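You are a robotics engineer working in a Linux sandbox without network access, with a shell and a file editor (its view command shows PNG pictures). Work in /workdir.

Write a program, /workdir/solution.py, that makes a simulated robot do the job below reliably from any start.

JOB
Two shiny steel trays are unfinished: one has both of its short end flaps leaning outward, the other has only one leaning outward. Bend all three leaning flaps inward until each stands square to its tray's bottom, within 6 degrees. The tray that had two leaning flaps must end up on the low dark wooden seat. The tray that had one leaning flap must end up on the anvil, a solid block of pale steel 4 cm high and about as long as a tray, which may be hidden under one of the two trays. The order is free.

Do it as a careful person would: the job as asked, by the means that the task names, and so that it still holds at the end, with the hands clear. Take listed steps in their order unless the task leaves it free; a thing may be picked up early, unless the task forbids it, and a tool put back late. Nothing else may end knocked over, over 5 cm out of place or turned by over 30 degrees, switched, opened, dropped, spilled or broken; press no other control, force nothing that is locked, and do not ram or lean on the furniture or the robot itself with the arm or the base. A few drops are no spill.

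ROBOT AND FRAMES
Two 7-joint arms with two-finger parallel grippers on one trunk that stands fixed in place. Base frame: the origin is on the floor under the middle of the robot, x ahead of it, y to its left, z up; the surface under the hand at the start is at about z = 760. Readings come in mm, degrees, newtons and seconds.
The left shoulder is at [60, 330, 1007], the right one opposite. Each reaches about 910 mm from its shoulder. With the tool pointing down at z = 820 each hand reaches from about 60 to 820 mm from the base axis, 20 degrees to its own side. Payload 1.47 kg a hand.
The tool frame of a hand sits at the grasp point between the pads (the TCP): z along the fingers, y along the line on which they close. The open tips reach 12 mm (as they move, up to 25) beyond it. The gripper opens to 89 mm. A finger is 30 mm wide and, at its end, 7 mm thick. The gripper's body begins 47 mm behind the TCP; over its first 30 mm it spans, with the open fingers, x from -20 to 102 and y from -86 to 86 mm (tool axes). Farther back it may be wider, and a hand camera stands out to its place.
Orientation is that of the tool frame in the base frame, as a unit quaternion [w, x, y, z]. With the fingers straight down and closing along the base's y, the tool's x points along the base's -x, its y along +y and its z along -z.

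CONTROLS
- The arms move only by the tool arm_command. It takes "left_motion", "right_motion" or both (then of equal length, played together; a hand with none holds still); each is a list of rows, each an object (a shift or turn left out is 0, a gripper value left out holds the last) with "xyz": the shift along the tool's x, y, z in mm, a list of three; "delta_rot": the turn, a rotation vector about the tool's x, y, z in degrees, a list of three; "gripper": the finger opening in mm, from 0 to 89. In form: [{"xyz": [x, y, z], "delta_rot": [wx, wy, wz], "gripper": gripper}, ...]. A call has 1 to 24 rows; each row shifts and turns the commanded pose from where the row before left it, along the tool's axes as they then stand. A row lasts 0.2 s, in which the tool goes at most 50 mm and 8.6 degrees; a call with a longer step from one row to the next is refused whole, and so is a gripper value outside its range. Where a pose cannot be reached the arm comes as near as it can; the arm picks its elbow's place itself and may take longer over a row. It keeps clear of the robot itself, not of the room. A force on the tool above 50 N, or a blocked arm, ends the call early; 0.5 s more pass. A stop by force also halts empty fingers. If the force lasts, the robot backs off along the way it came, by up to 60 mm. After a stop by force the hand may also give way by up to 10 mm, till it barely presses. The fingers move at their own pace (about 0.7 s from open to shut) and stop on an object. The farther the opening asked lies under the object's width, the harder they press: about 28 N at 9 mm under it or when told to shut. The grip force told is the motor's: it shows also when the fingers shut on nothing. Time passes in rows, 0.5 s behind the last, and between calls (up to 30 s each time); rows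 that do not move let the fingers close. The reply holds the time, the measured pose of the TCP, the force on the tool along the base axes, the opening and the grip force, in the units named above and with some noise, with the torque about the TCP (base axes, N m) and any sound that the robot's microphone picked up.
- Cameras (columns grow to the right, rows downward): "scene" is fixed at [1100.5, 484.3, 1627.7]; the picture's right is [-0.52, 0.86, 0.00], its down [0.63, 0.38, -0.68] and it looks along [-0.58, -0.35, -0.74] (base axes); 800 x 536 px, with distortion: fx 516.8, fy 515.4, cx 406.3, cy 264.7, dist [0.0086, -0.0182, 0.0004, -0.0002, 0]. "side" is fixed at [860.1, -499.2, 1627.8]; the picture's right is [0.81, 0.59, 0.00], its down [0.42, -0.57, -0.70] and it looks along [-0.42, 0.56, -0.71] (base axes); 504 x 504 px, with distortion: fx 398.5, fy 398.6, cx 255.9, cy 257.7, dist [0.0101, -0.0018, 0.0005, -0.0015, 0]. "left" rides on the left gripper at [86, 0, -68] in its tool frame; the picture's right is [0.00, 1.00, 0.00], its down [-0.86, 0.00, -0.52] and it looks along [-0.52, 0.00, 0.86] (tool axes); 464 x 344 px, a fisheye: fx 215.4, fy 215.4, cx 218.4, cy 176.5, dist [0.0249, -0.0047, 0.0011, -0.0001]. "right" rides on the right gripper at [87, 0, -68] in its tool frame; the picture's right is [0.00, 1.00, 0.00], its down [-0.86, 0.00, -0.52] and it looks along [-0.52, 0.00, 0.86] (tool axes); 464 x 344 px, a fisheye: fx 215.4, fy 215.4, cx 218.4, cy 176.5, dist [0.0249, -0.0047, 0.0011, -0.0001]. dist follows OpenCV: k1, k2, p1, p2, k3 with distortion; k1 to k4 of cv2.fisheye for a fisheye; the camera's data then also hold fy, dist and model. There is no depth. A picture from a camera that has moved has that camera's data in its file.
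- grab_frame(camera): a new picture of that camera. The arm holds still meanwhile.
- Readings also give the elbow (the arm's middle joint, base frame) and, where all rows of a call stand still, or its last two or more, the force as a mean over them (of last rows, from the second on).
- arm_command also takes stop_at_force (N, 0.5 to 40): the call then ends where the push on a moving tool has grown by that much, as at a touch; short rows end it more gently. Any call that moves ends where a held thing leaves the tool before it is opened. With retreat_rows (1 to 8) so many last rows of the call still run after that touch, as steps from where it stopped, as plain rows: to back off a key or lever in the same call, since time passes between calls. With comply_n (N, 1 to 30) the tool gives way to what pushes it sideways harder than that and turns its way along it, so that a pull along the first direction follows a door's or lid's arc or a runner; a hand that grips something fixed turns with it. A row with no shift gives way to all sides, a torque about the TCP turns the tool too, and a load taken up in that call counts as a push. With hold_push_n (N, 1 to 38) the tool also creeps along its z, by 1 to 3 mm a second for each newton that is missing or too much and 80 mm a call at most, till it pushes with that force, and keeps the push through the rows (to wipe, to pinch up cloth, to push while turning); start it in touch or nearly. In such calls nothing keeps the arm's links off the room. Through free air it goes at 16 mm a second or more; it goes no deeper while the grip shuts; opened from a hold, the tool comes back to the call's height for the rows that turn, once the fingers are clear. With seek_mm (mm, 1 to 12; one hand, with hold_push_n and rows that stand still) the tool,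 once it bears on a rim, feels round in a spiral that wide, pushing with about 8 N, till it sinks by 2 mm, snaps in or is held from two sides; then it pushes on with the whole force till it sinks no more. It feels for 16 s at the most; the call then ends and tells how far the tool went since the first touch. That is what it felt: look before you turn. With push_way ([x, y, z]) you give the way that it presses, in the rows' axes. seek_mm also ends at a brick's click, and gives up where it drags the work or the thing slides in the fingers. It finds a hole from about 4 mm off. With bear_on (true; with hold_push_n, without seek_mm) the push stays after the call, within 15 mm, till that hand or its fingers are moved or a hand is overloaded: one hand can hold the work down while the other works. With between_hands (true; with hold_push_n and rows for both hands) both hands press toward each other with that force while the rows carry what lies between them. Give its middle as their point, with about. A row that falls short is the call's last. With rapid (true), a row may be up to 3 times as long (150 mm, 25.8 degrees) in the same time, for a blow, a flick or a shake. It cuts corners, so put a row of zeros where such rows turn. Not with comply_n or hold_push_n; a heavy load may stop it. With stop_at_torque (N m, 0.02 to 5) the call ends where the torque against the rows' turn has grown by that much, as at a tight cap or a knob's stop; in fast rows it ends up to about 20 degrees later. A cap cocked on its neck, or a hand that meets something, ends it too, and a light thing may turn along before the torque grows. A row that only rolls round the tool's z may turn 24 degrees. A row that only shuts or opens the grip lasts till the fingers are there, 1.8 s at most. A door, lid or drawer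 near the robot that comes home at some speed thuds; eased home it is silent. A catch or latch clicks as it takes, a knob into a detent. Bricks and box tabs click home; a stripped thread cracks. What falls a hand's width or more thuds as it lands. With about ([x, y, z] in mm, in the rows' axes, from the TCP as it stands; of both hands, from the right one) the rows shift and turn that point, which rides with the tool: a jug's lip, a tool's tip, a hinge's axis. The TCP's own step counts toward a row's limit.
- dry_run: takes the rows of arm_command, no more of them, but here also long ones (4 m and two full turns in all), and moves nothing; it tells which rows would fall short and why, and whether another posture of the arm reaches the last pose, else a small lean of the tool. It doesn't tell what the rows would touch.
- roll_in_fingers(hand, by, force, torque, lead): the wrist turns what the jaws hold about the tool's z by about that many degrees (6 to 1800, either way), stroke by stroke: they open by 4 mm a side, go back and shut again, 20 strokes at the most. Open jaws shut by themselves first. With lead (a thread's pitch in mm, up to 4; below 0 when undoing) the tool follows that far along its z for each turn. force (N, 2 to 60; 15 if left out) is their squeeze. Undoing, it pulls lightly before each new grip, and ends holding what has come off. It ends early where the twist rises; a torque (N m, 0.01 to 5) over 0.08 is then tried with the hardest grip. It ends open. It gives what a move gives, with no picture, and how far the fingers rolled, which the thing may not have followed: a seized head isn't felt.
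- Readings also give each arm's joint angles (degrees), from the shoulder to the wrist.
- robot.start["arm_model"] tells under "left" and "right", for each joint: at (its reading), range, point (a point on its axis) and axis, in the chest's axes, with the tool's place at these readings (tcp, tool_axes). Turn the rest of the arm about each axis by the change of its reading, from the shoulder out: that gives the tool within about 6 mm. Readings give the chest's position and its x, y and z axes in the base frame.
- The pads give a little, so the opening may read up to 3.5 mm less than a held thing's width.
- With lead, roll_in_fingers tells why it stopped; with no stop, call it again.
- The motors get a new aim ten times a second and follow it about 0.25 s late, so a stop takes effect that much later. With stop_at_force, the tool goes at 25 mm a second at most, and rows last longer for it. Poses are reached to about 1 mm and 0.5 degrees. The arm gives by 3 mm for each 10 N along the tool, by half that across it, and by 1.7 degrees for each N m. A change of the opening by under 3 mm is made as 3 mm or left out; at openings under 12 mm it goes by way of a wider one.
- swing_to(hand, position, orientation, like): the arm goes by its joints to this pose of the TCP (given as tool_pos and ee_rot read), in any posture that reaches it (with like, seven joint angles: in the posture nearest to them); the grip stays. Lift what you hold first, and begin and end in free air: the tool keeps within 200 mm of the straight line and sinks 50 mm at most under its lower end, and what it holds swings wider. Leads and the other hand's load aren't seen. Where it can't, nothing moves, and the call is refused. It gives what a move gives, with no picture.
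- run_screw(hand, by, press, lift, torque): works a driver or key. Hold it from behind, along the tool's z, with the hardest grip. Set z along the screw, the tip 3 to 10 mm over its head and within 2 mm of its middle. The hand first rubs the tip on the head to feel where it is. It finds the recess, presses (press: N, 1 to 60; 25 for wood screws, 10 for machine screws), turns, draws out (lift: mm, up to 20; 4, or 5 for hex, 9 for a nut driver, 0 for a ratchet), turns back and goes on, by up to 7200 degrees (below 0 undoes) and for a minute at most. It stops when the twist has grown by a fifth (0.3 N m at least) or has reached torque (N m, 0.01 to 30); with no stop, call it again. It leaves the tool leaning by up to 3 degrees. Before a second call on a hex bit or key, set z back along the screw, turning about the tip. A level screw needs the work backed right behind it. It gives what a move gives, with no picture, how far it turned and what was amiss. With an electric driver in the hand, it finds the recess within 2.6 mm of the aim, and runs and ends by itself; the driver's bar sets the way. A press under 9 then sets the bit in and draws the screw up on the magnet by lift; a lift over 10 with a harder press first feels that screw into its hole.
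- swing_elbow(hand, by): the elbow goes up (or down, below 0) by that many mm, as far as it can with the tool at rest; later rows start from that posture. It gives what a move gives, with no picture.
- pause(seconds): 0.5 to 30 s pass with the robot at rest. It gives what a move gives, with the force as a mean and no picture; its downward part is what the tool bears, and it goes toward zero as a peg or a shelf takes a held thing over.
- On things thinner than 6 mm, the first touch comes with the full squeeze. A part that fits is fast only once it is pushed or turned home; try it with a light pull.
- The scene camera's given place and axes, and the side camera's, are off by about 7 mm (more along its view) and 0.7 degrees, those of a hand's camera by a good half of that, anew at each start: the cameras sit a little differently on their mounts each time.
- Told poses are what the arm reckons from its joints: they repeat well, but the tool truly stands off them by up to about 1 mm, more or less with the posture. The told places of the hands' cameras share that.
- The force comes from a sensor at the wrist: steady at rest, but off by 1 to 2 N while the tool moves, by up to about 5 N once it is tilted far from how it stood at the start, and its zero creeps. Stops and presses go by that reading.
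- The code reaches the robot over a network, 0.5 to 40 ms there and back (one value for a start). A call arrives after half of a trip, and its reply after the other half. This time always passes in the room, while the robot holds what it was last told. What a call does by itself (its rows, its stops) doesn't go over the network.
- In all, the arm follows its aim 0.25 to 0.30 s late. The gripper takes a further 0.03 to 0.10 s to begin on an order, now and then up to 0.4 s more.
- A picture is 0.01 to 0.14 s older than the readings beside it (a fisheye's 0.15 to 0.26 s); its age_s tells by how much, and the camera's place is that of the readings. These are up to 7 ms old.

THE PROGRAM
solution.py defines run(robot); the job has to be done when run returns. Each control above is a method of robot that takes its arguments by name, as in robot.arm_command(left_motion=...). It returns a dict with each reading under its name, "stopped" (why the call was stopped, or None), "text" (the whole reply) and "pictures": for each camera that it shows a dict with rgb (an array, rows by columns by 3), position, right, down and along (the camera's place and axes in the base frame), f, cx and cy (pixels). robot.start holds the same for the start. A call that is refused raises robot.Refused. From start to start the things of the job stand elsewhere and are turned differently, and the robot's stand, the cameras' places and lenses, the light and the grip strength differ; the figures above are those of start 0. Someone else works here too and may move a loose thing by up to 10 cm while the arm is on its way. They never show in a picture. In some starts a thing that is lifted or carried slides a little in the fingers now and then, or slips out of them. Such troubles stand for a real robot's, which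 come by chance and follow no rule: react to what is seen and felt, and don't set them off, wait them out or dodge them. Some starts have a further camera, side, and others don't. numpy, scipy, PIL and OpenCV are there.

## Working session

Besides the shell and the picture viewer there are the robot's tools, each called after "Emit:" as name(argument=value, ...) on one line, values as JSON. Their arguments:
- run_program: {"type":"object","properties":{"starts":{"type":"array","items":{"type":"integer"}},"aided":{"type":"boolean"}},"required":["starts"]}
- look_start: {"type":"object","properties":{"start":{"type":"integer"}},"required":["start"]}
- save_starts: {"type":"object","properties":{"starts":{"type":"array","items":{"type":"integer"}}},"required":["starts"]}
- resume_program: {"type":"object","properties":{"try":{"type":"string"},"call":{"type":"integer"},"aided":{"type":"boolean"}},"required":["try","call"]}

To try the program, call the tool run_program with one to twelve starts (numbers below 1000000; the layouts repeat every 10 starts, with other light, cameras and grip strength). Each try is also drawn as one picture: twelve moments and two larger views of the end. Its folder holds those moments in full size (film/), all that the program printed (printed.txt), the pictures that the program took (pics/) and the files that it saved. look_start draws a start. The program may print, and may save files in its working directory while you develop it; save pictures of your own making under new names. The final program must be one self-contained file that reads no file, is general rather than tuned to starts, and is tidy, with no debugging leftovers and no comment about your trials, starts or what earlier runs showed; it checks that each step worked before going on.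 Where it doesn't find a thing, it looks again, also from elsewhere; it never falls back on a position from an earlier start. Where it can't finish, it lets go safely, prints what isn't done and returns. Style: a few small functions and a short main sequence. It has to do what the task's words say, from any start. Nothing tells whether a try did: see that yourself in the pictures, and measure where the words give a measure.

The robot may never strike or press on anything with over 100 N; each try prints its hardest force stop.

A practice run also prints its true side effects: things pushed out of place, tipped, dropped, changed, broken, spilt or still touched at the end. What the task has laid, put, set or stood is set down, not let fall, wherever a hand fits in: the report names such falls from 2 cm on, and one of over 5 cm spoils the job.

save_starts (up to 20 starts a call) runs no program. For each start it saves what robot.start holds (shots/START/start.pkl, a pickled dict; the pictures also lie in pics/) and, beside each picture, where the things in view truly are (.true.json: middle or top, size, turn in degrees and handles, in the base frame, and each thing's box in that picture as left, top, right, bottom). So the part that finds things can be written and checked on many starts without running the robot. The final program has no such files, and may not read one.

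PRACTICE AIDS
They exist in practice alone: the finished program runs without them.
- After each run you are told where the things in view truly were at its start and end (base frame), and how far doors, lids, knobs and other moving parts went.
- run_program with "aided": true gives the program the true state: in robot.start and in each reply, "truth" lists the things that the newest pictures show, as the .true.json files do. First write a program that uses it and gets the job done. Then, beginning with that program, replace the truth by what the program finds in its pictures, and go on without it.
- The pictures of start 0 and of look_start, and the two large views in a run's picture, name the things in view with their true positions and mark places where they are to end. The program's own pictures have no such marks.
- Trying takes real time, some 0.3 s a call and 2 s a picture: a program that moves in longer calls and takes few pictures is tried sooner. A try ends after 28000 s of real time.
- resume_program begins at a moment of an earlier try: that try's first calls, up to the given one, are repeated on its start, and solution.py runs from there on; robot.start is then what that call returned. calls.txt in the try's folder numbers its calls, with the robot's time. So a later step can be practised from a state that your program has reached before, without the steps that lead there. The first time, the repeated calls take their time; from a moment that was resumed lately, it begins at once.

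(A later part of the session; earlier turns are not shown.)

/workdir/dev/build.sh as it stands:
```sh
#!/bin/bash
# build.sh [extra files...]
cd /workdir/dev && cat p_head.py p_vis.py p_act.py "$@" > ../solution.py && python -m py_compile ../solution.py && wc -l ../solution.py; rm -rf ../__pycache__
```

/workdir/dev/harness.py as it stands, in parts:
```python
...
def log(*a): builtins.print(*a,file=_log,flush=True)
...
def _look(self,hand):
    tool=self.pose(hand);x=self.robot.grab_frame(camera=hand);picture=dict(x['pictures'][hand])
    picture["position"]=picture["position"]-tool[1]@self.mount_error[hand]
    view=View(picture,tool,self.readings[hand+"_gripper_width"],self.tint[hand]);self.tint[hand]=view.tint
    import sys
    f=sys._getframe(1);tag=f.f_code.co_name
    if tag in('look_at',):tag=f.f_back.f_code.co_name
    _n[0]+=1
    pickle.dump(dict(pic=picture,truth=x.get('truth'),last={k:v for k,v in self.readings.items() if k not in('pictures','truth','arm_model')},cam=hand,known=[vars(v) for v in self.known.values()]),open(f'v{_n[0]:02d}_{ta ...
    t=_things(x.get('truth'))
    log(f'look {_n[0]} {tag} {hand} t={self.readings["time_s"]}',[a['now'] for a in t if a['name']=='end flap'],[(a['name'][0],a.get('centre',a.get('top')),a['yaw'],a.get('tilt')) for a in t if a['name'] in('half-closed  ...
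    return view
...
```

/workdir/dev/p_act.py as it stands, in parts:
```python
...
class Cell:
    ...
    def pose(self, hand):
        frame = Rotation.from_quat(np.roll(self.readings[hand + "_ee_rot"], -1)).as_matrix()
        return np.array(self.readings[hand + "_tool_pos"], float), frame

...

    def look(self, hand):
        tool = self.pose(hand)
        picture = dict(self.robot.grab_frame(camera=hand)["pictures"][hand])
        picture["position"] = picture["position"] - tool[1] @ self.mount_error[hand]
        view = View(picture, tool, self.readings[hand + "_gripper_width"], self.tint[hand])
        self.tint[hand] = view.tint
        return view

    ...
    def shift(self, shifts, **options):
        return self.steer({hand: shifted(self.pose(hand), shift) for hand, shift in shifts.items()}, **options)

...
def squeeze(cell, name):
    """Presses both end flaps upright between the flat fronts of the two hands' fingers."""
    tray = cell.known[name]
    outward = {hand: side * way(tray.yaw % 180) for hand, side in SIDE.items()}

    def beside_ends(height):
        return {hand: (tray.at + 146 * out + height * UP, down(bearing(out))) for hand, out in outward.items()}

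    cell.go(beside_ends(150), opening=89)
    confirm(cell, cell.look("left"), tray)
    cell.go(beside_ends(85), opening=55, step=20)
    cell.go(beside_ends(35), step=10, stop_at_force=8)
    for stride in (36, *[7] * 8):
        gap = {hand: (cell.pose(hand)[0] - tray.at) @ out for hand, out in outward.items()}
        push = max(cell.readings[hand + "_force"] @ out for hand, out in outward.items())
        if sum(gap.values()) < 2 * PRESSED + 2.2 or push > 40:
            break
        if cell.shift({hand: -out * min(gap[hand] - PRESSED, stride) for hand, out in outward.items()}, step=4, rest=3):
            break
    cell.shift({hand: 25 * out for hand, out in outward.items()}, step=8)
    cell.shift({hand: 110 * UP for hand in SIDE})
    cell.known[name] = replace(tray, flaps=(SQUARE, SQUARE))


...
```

```bash
cd /workdir && cut -c1-250 runs/006_start27/log.txt; tail -12 runs/006_start27/calls.txt | cut -c1-200
```

```text
look 1 likely_places left t=9.2 [62.0, 62.0, 62.0, 90.0] [('h', [540.0, 100.0, 800.0], -90.0, 0), ('l', [808.0, 293.0, 789.0], -133.0, 0), ('u', [493.0, -101.0, 760.0], -84.0, 0), ('a', [540.0, 100.0, 800.0], -90.0, None)]
look 2 likely_places right t=9.2 [62.0, 62.0, 62.0, 90.0] [('h', [540.0, 100.0, 800.0], -90.0, 0), ('l', [808.0, 293.0, 789.0], -133.0, 0), ('u', [493.0, -101.0, 760.0], -84.0, 0), ('a', [540.0, 100.0, 800.0], -90.0, None)]
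look 3 find right t=13.5 [62.0, 62.0, 62.0, 90.0] [('h', [540.0, 100.0, 800.0], -90.0, 0), ('l', [808.0, 293.0, 789.0], -133.0, 0), ('u', [493.0, -101.0, 760.0], -84.0, 0), ('a', [540.0, 100.0, 800.0], -90.0, None)]
   near ['tray [498.5 -95.1 759.9] yaw 95.7 tilt [-0.7  0.5] flaps [89.5 63. ] sup 0.98']
look 4 find left t=19.8 [62.0, 62.0, 62.0, 90.0] [('h', [540.0, 100.0, 800.0], -90.0, 0), ('l', [808.0, 293.0, 789.0], -133.0, 0), ('u', [493.0, -101.0, 760.0], -84.0, 0), ('a', [540.0, 100.0, 800.0], -90.0, None)]
   near ['tray [544.   98.6 800.6] yaw 90.1 tilt [-0.4  1. ] flaps [60.5 61.3] sup 0.94']
      steer {'opening': 89} miss 2.7 l [600.2, 329.5, 1120.2] F [0.0, 0.0, -0.2] w 88.8 r [482.3, -130.0, 1118.6] F [0.5, 0.0, -0.2] w 88.8  []
look 5 likely_places left t=26.7 [62.0, 62.0, 62.0, 90.0] [('h', [540.0, 100.0, 800.0], -90.0, 0), ('l', [808.0, 293.0, 789.0], -133.0, 0), ('u', [493.0, -101.0, 760.0], -84.0, 0), ('a', [540.0, 100.0, 800.0], -90.0, None)]
look 6 likely_places right t=26.7 [62.0, 62.0, 62.0, 90.0] [('h', [540.0, 100.0, 800.0], -90.0, 0), ('l', [808.0, 293.0, 789.0], -133.0, 0), ('u', [493.0, -101.0, 760.0], -84.0, 0), ('a', [540.0, 100.0, 800.0], -90.0, None)]
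look 7 find right t=31.0 [62.0, 62.0, 62.0, 90.0] [('h', [540.0, 100.0, 800.0], -90.0, 0), ('l', [808.0, 293.0, 789.0], -133.0, 0), ('u', [493.0, -101.0, 760.0], -84.0, 0), ('a', [540.0, 100.0, 800.0], -90.0, None)]
   near ['tray [499.4 -95.7 761.7] yaw 95.4 tilt [-1.2  0.2] flaps [89.4 62.7] sup 0.98']
look 8 calibrate left t=37.2 [62.0, 62.0, 62.0, 90.0] [('h', [540.0, 100.0, 800.0], -90.0, 0), ('l', [808.0, 293.0, 789.0], -133.0, 0), ('u', [493.0, -101.0, 760.0], -84.0, 0), ('a', [540.0, 100.0, 800.0], -90.0, None)]
look 9 calibrate left t=41.2 [62.0, 62.0, 62.0, 90.0] [('h', [540.0, 100.0, 800.0], -90.0, 0), ('l', [808.0, 293.0, 789.0], -133.0, 0), ('u', [493.0, -101.0, 760.0], -84.0, 0), ('a', [540.0, 100.0, 800.0], -90.0, None)]
   calibrated left [ 4.3 -2.2 -0.6]
look 10 find left t=43.6 [62.0, 62.0, 62.0, 90.0] [('h', [540.0, 100.0, 800.0], -90.0, 0), ('l', [808.0, 293.0, 789.0], -133.0, 0), ('u', [493.0, -101.0, 760.0], -84.0, 0), ('a', [540.0, 100.0, 800.0], -90.0, None)]
   near ['tray [536.   98.2 799.5] yaw 89.3 tilt [-0.6  1.4] flaps [60.9 61.2] sup 0.93']
look 11 calibrate right t=50.3 [62.0, 62.0, 62.0, 90.0] [('h', [540.0, 100.0, 800.0], -90.0, 0), ('l', [808.0, 293.0, 789.0], -133.0, 0), ('u', [493.0, -101.0, 760.0], -84.0, 0), ('a', [540.0, 100.0, 800.0], -90.0, None)]
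look 12 calibrate right t=54.3 [62.0, 62.0, 62.0, 90.0] [('h', [540.0, 100.0, 800.0], -90.0, 0), ('l', [808.0, 293.0, 789.0], -133.0, 0), ('u', [493.0, -101.0, 760.0], -84.0, 0), ('a', [540.0, 100.0, 800.0], -90.0, None)]
   calibrated right [ 2.3 -5.  -0.8]
look 13 find right t=56.7 [62.0, 62.0, 62.0, 90.0] [('h', [540.0, 100.0, 800.0], -90.0, 0), ('l', [808.0, 293.0, 789.0], -133.0, 0), ('u', [493.0, -101.0, 760.0], -84.0, 0), ('a', [540.0, 100.0, 800.0], -90.0, None)]
   near ['tray [ 492.7 -101.   758.4] yaw 94.6 tilt [-1.1  1.8] flaps [88.5 62.3] sup 0.98']
look 14 find left t=62.9 [62.0, 62.0, 62.0, 90.0] [('h', [540.0, 100.0, 800.0], -90.0, 0), ('l', [808.0, 293.0, 789.0], -133.0, 0), ('u', [493.0, -101.0, 760.0], -84.0, 0), ('a', [540.0, 100.0, 800.0], -90.0, None)]
   near ['tray [540.6  96.6 802.2] yaw 90.1 tilt [-0.2 -0.2] flaps [62.5 62.8] sup 0.94']
look 15 squeeze left t=67.6 [62.0, 62.0, 62.0, 90.0] [('h', [540.0, 100.0, 800.0], -90.0, 0), ('l', [808.0, 293.0, 789.0], -133.0, 0), ('u', [493.0, -101.0, 760.0], -84.0, 0), ('a', [540.0, 100.0, 800.0], -90.0, None)]
   confirm tray [ 0.3 -0.5  0.7] -0.3 0.95
      steer {'step': 4, 'rest': 3} miss 17.3 l [542.6, 223.0, 836.1] F [0.5, 24.2, 2.9] w 54.8 r [546.5, -29.0, 833.0] F [-1.0, -25.4, 5.8] w 55.5  []
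      steer {'step': 4, 'rest': 3} miss 3.6 l [543.6, 213.8, 838.8] F [-0.6, 22.3, 7.7] w 55.5 r [547.2, -19.6, 833.9] F [0.9, -21.4, 5.0] w 54.8  []
      steer {'step': 4, 'rest': 3} miss 1.7 l [543.8, 205.4, 839.7] F [-0.7, 21.0, 8.0] w 55.5 r [547.1, -12.0, 834.9] F [0.1, -21.4, 7.3] w 55.1  []
      steer {'step': 4, 'rest': 3} miss 3.0 l [543.5, 204.1, 839.1] F [-1.7, 24.4, 8.8] w 55.9 r [547.1, -8.0, 835.2] F [-0.5, -22.5, 7.7] w 55.1  []
      steer {'step': 4, 'rest': 3} miss 2.6 l [543.6, 203.7, 839.1] F [-2.1, 27.6, 9.5] w 55.9 r [547.1, -8.1, 835.2] F [-0.6, -22.8, 7.7] w 55.1  []
      steer {'step': 4, 'rest': 3} miss 1.6 l [544.1, 202.6, 839.0] F [-1.3, 29.1, 9.1] w 55.9 r [547.4, -8.9, 835.0] F [-0.4, -23.5, 7.5] w 55.1  []
      steer {'step': 4, 'rest': 3} miss 1.2 l [544.1, 202.3, 839.0] F [-0.4, 31.2, 9.5] w 55.9 r [547.6, -8.8, 835.0] F [-1.7, -25.7, 8.8] w 55.5  []
      steer {'step': 8} miss 22.5 l [540.6, 205.5, 834.7] F [0.1, -0.1, -0.2] w 54.8 r [541.0, -17.3, 833.6] F [0.2, -0.7, 0.0] w 54.4  []
look 16 find left t=94.5 [89.7, 90.2, 62.0, 90.0] [('h', [541.0, 94.0, 800.0], -90.0, 0), ('l', [808.0, 293.0, 789.0], -133.0, 0), ('u', [493.0, -101.0, 760.0], -84.0, 0), ('a', [540.0, 100.0, 800.0], -90.0, None)]
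   near ['tray [539.3  90.3 800.6] yaw 89.0 tilt [0.1 0.4] flaps [89.8 89.5] sup 0.94']
look 17 likely_places left t=100.7 [89.7, 90.2, 62.0, 90.0] [('h', [541.0, 94.0, 800.0], -90.0, 0), ('l', [808.0, 293.0, 789.0], -133.0, 0), ('u', [493.0, -101.0, 760.0], -84.0, 0), ('a', [540.0, 100.0, 800.0], -90.0, None)]
look 18 likely_places right t=100.7 [89.7, 90.2, 62.0, 90.0] [('h', [541.0, 94.0, 800.0], -90.0, 0), ('l', [808.0, 293.0, 789.0], -133.0, 0), ('u', [493.0, -101.0, 760.0], -84.0, 0), ('a', [540.0, 100.0, 800.0], -90.0, None)]
look 19 find left t=107.9 [89.7, 90.2, 62.0] [('h', [541.0, 94.0, 800.0], -90.0, 0), ('l', [808.0, 293.0, 789.0], -133.0, 0), ('u', [493.0, -101.0, 760.0], -84.0, 0), ('a', [540.0, 100.0, 800.0], -90.0, None)]
   near ['seat [807.4 289.3 814.7] yaw 46.2 tilt [ 0. -0.] flaps [90. 90.] sup 0.98']
look 20 carry left t=110.8 [89.7, 90.2, 62.0, 90.0] [('h', [541.0, 94.0, 800.0], -90.0, 0), ('l', [808.0, 293.0, 789.0], -133.0, 0), ('u', [493.0, -101.0, 760.0], -84.0, 0), ('a', [540.0, 100.0, 800.0], -90.0, None)]
   plan left [484.3  91.3 830. ] 118 [767.8 327.4 848. ] 46 pitch 16.0 over 0.0 crowd 0.0
look 21 pick left t=114.3 [89.7, 90.2, 62.0, 90.0] [('h', [541.0, 94.0, 800.0], -90.0, 0), ('l', [808.0, 293.0, 789.0], -133.0, 0), ('u', [493.0, -101.0, 760.0], -84.0, 0), ('a', [540.0, 100.0, 800.0], -90.0, None)]
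   confirm tray [2.4 2.8 1.4] 1.3 0.97
look 22 pick left t=118.3 [89.7, 90.2, 62.0, 90.0] [('h', [541.0, 94.0, 800.0], -90.0, 0), ('l', [808.0, 293.0, 789.0], -133.0, 0), ('u', [493.0, -101.0, 760.0], -84.0, 0), ('a', [540.0, 100.0, 800.0], -90.0, None)]
   confirm tray [2.8 1.  3.1] 1.0 0.96
      grip left 0 0.7 23.3 [0.0, 0.6, -0.2]
look 23 carry left t=125.0 [89.7, 90.2, 62.0] [('h', [832.0, 270.0, 850.0], -134.0, 0), ('l', [808.0, 293.0, 789.0], -133.0, 0), ('u', [493.0, -101.0, 760.0], -84.0, 0), ('a', [540.0, 100.0, 800.0], -90.0, None)]
   confirm seat [ 3.7  0.2 -0. ] 0.9 0.96
      steer {'step': 4, 'stop_at_force': 5} miss 65.4 l [767.6, 327.5, 847.4] F [0.2, 0.5, -0.2] w 0.7 STOP []
      grip left 45 44.8 0.1 [-0.3, 0.6, -0.1]
look 24 find left t=135.3 [89.7, 90.2, 62.0] [('h', [809.0, 291.0, 818.0], -134.0, 0), ('l', [808.0, 293.0, 789.0], -133.0, 0), ('u', [493.0, -101.0, 760.0], -84.0, 0), ('a', [540.0, 100.0, 800.0], -90.0, None)]
   near ['tray [806.9 289.5 818.3] yaw 46.7 tilt [ 0.4 -0.2] flaps [88.  87.4] sup 1.00']
look 25 find right t=141.8 [89.7, 90.2, 62.0, 90.0] [('h', [809.0, 291.0, 818.0], -134.0, 0), ('l', [808.0, 293.0, 789.0], -133.0, 0), ('u', [493.0, -101.0, 760.0], -84.0, 0), ('a', [540.0, 100.0, 800.0], -90.0, None)]
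   near ['tray [495.7 -97.6 760.4] yaw 95.6 tilt [-0.8  0.3] flaps [90.5 62. ] sup 0.99']
      steer {'opening': 89} miss 2.8 r [382.4, -431.3, 1079.2] F [-0.1, 0.1, 0.0] w 88.4  []
look 26 find left t=149.8 [89.7, 90.2, 62.0, 90.0] [('h', [809.0, 291.0, 818.0], -134.0, 0), ('l', [808.0, 293.0, 789.0], -133.0, 0), ('u', [493.0, -101.0, 760.0], -84.0, 0), ('a', [540.0, 100.0, 800.0], -90.0, None)]
   near ['anvil [537.9  98.1 797.8] yaw 90.1 tilt [ 0. -0.] flaps [90. 90.] sup 0.95']
look 27 carry left t=151.9 [89.7, 90.2, 62.0, 90.0] [('h', [809.0, 291.0, 818.0], -134.0, 0), ('l', [808.0, 293.0, 789.0], -133.0, 0), ('u', [493.0, -101.0, 760.0], -84.0, 0), ('a', [540.0, 100.0, 800.0], -90.0, None)]
   plan left [550.4 -92.2 790. ] -44 [592.9  98.3 830. ] -66 pitch 0.0 over 0.0 crowd 0.025
look 28 pick left t=155.7 [89.7, 90.2, 62.0, 90.0] [('h', [809.0, 291.0, 818.0], -134.0, 0), ('l', [808.0, 293.0, 789.0], -133.0, 0), ('u', [493.0, -101.0, 760.0], -84.0, 0), ('a', [540.0, 100.0, 800.0], -90.0, None)]
   confirm tray [-4.5 -2.3  2.7] 0.5 0.97
look 29 pick left t=159.6 [89.7, 90.2, 62.0, 90.0] [('h', [809.0, 291.0, 818.0], -134.0, 0), ('l', [808.0, 293.0, 789.0], -133.0, 0), ('u', [493.0, -101.0, 760.0], -84.0, 0), ('a', [540.0, 100.0, 800.0], -90.0, None)]
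   confirm tray [-5.4  1.   3.8] 1.0 0.94
      grip left 0 0.7 23.8 [-0.2, -0.3, -0.2]
look 30 carry left t=164.9 [89.7, 90.2, 62.0, 90.0] [('h', [809.0, 291.0, 818.0], -134.0, 0), ('l', [808.0, 293.0, 789.0], -133.0, 0), ('u', [490.0, 94.0, 829.0], -90.0, 1), ('a', [540.0, 100.0, 800.0], -90.0, None)]
   confirm anvil [-0.8  4.9 -0. ] 0.2 0.86
      steer {'step': 4, 'stop_at_force': 5} miss 47.5 l [593.3, 98.3, 829.5] F [0.1, 0.0, -0.6] w 0.7 STOP []
      grip left 45 44.8 0.1 [-0.1, -0.1, -0.3]
look 31 find left t=174.8 [89.7, 90.2, 62.0, 90.0] [('h', [809.0, 291.0, 818.0], -134.0, 0), ('l', [808.0, 293.0, 789.0], -133.0, 0), ('u', [539.0, 95.0, 800.0], -90.0, 0), ('a', [540.0, 100.0, 800.0], -90.0, None)]
   near ['tray [535.1  94.9 800.3] yaw 91.0 tilt [-0.8  0.7] flaps [90.5 61. ] sup 0.99']
look 32 squeeze left t=178.8 [89.7, 90.2, 62.0, 90.0] [('h', [809.0, 291.0, 818.0], -134.0, 0), ('l', [808.0, 293.0, 789.0], -133.0, 0), ('u', [539.0, 95.0, 800.0], -90.0, 0), ('a', [540.0, 100.0, 800.0], -90.0, None)]
   confirm tray [ 5.  -4.1  1.3] -0.3 0.87
      steer {'step': 4, 'rest': 3} miss 6.8 l [533.3, 210.9, 835.0] F [-0.5, 10.6, -0.3] w 54.8 r [539.4, -21.7, 834.7] F [-0.8, -11.3, 3.2] w 54.8  []
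      steer {'step': 4, 'rest': 3} miss 7.3 l [533.3, 211.2, 835.2] F [0.0, 20.4, -1.2] w 54.8 r [540.8, -21.6, 834.3] F [-1.1, -20.1, 4.4] w 55.1  []
      steer {'step': 4, 'rest': 3} miss 6.3 l [533.4, 210.5, 835.5] F [0.7, 28.8, -1.5] w 54.8 r [542.9, -18.5, 835.7] F [-2.9, -26.2, 8.8] w 55.5  []
      steer {'step': 4, 'rest': 3} miss 2.3 l [534.3, 201.8, 835.4] F [0.9, 26.6, -1.5] w 54.8 r [542.1, -9.3, 836.1] F [-1.7, -23.6, 8.9] w 55.9  []
      steer {'step': 4, 'rest': 3} miss 1.8 l [533.7, 201.0, 835.6] F [1.0, 28.0, -1.3] w 54.8 r [542.2, -10.0, 835.9] F [-1.8, -24.9, 9.0] w 55.9  []
      steer {'step': 8} miss 20.9 l [532.9, 205.1, 834.8] F [-0.2, -0.2, -0.1] w 54.8 r [537.5, -19.8, 835.0] F [0.0, 0.1, -0.1] w 54.4  []
look 33 find left t=201.9 [89.7, 90.2, 89.6, 90.4] [('h', [809.0, 291.0, 818.0], -134.0, 0), ('l', [808.0, 293.0, 789.0], -133.0, 0), ('u', [539.0, 94.0, 800.0], -89.0, 0), ('a', [540.0, 100.0, 800.0], -90.0, None)]
   near ['tray [536.5  90.9 801.4] yaw 90.8 tilt [-0.4  0.1] flaps [90.  89.9] sup 1.00']
PRINT Done: all flaps stand square and both trays are in their places.
      grip left 0 0.0 19.2 [-0.3, -0.2, -0.3]
      grip left 30 30.0 0.1 [-0.4, -0.3, -0.4]
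      grip left 0 0.0 23.0 [-0.2, 0.0, -0.5]
      grip left 30 30.0 0.2 [-0.2, -0.2, -0.5]
      grip right 0 0.0 20.7 [0.3, -0.3, -0.2]
      grip right 30 30.0 0.0 [0.3, -0.2, -0.1]
      grip right 0 0.0 22.6 [0.4, -0.3, -0.1]
      grip right 30 30.0 0.1 [0.4, -0.2, 0.0]
112 198.8 s arm_command
113 201.9 s arm_command
114 201.9 s grab_frame
115 205.4 s arm_command
116 207.2 s arm_command
117 208.7 s arm_command
118 210.3 s arm_command
119 211.8 s arm_command
120 213.6 s arm_command
121 215.1 s arm_command
122 216.7 s arm_command
123 218.0 s arm_command
```

View /workdir/runs/006_start27/film.png

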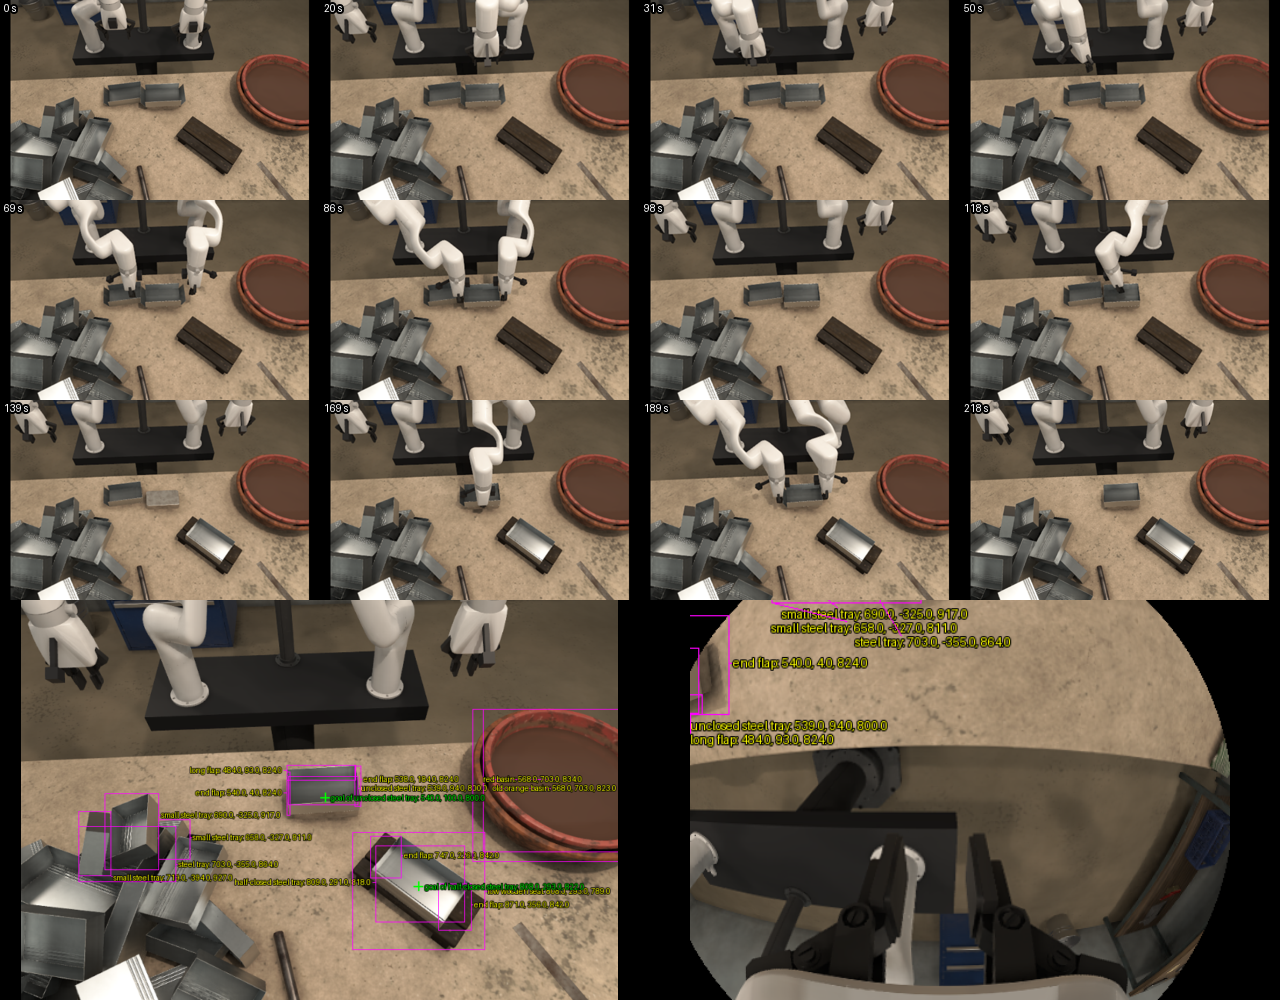

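```bash
cd /workdir && python - <<'E'
s=open('dev/p_act.py').read()
s=s.replace('''    def look(self, hand):
        tool = self.pose(hand)
''','''    def look(self, hand):
        self.readings = self.robot.pause(seconds=0.6)    # pictures lag behind the arm
        tool = self.pose(hand)
''').replace("cell.shift({hand: 25 * out for hand, out in outward.items()}, step=8)","cell.shift({hand: 45 * out for hand, out in outward.items()}, step=8)")
open('dev/p_act.py','w').write(s)
s=open('dev/harness.py').read()
s=s.replace("    tool=self.pose(hand);x=","    self.readings=self.robot.pause(seconds=0.6)\n    tool=self.pose(hand);x=")
open('dev/harness.py','w').write(s)
E
dev/build.sh harness.py
```

```text
768 ../solution.py
```

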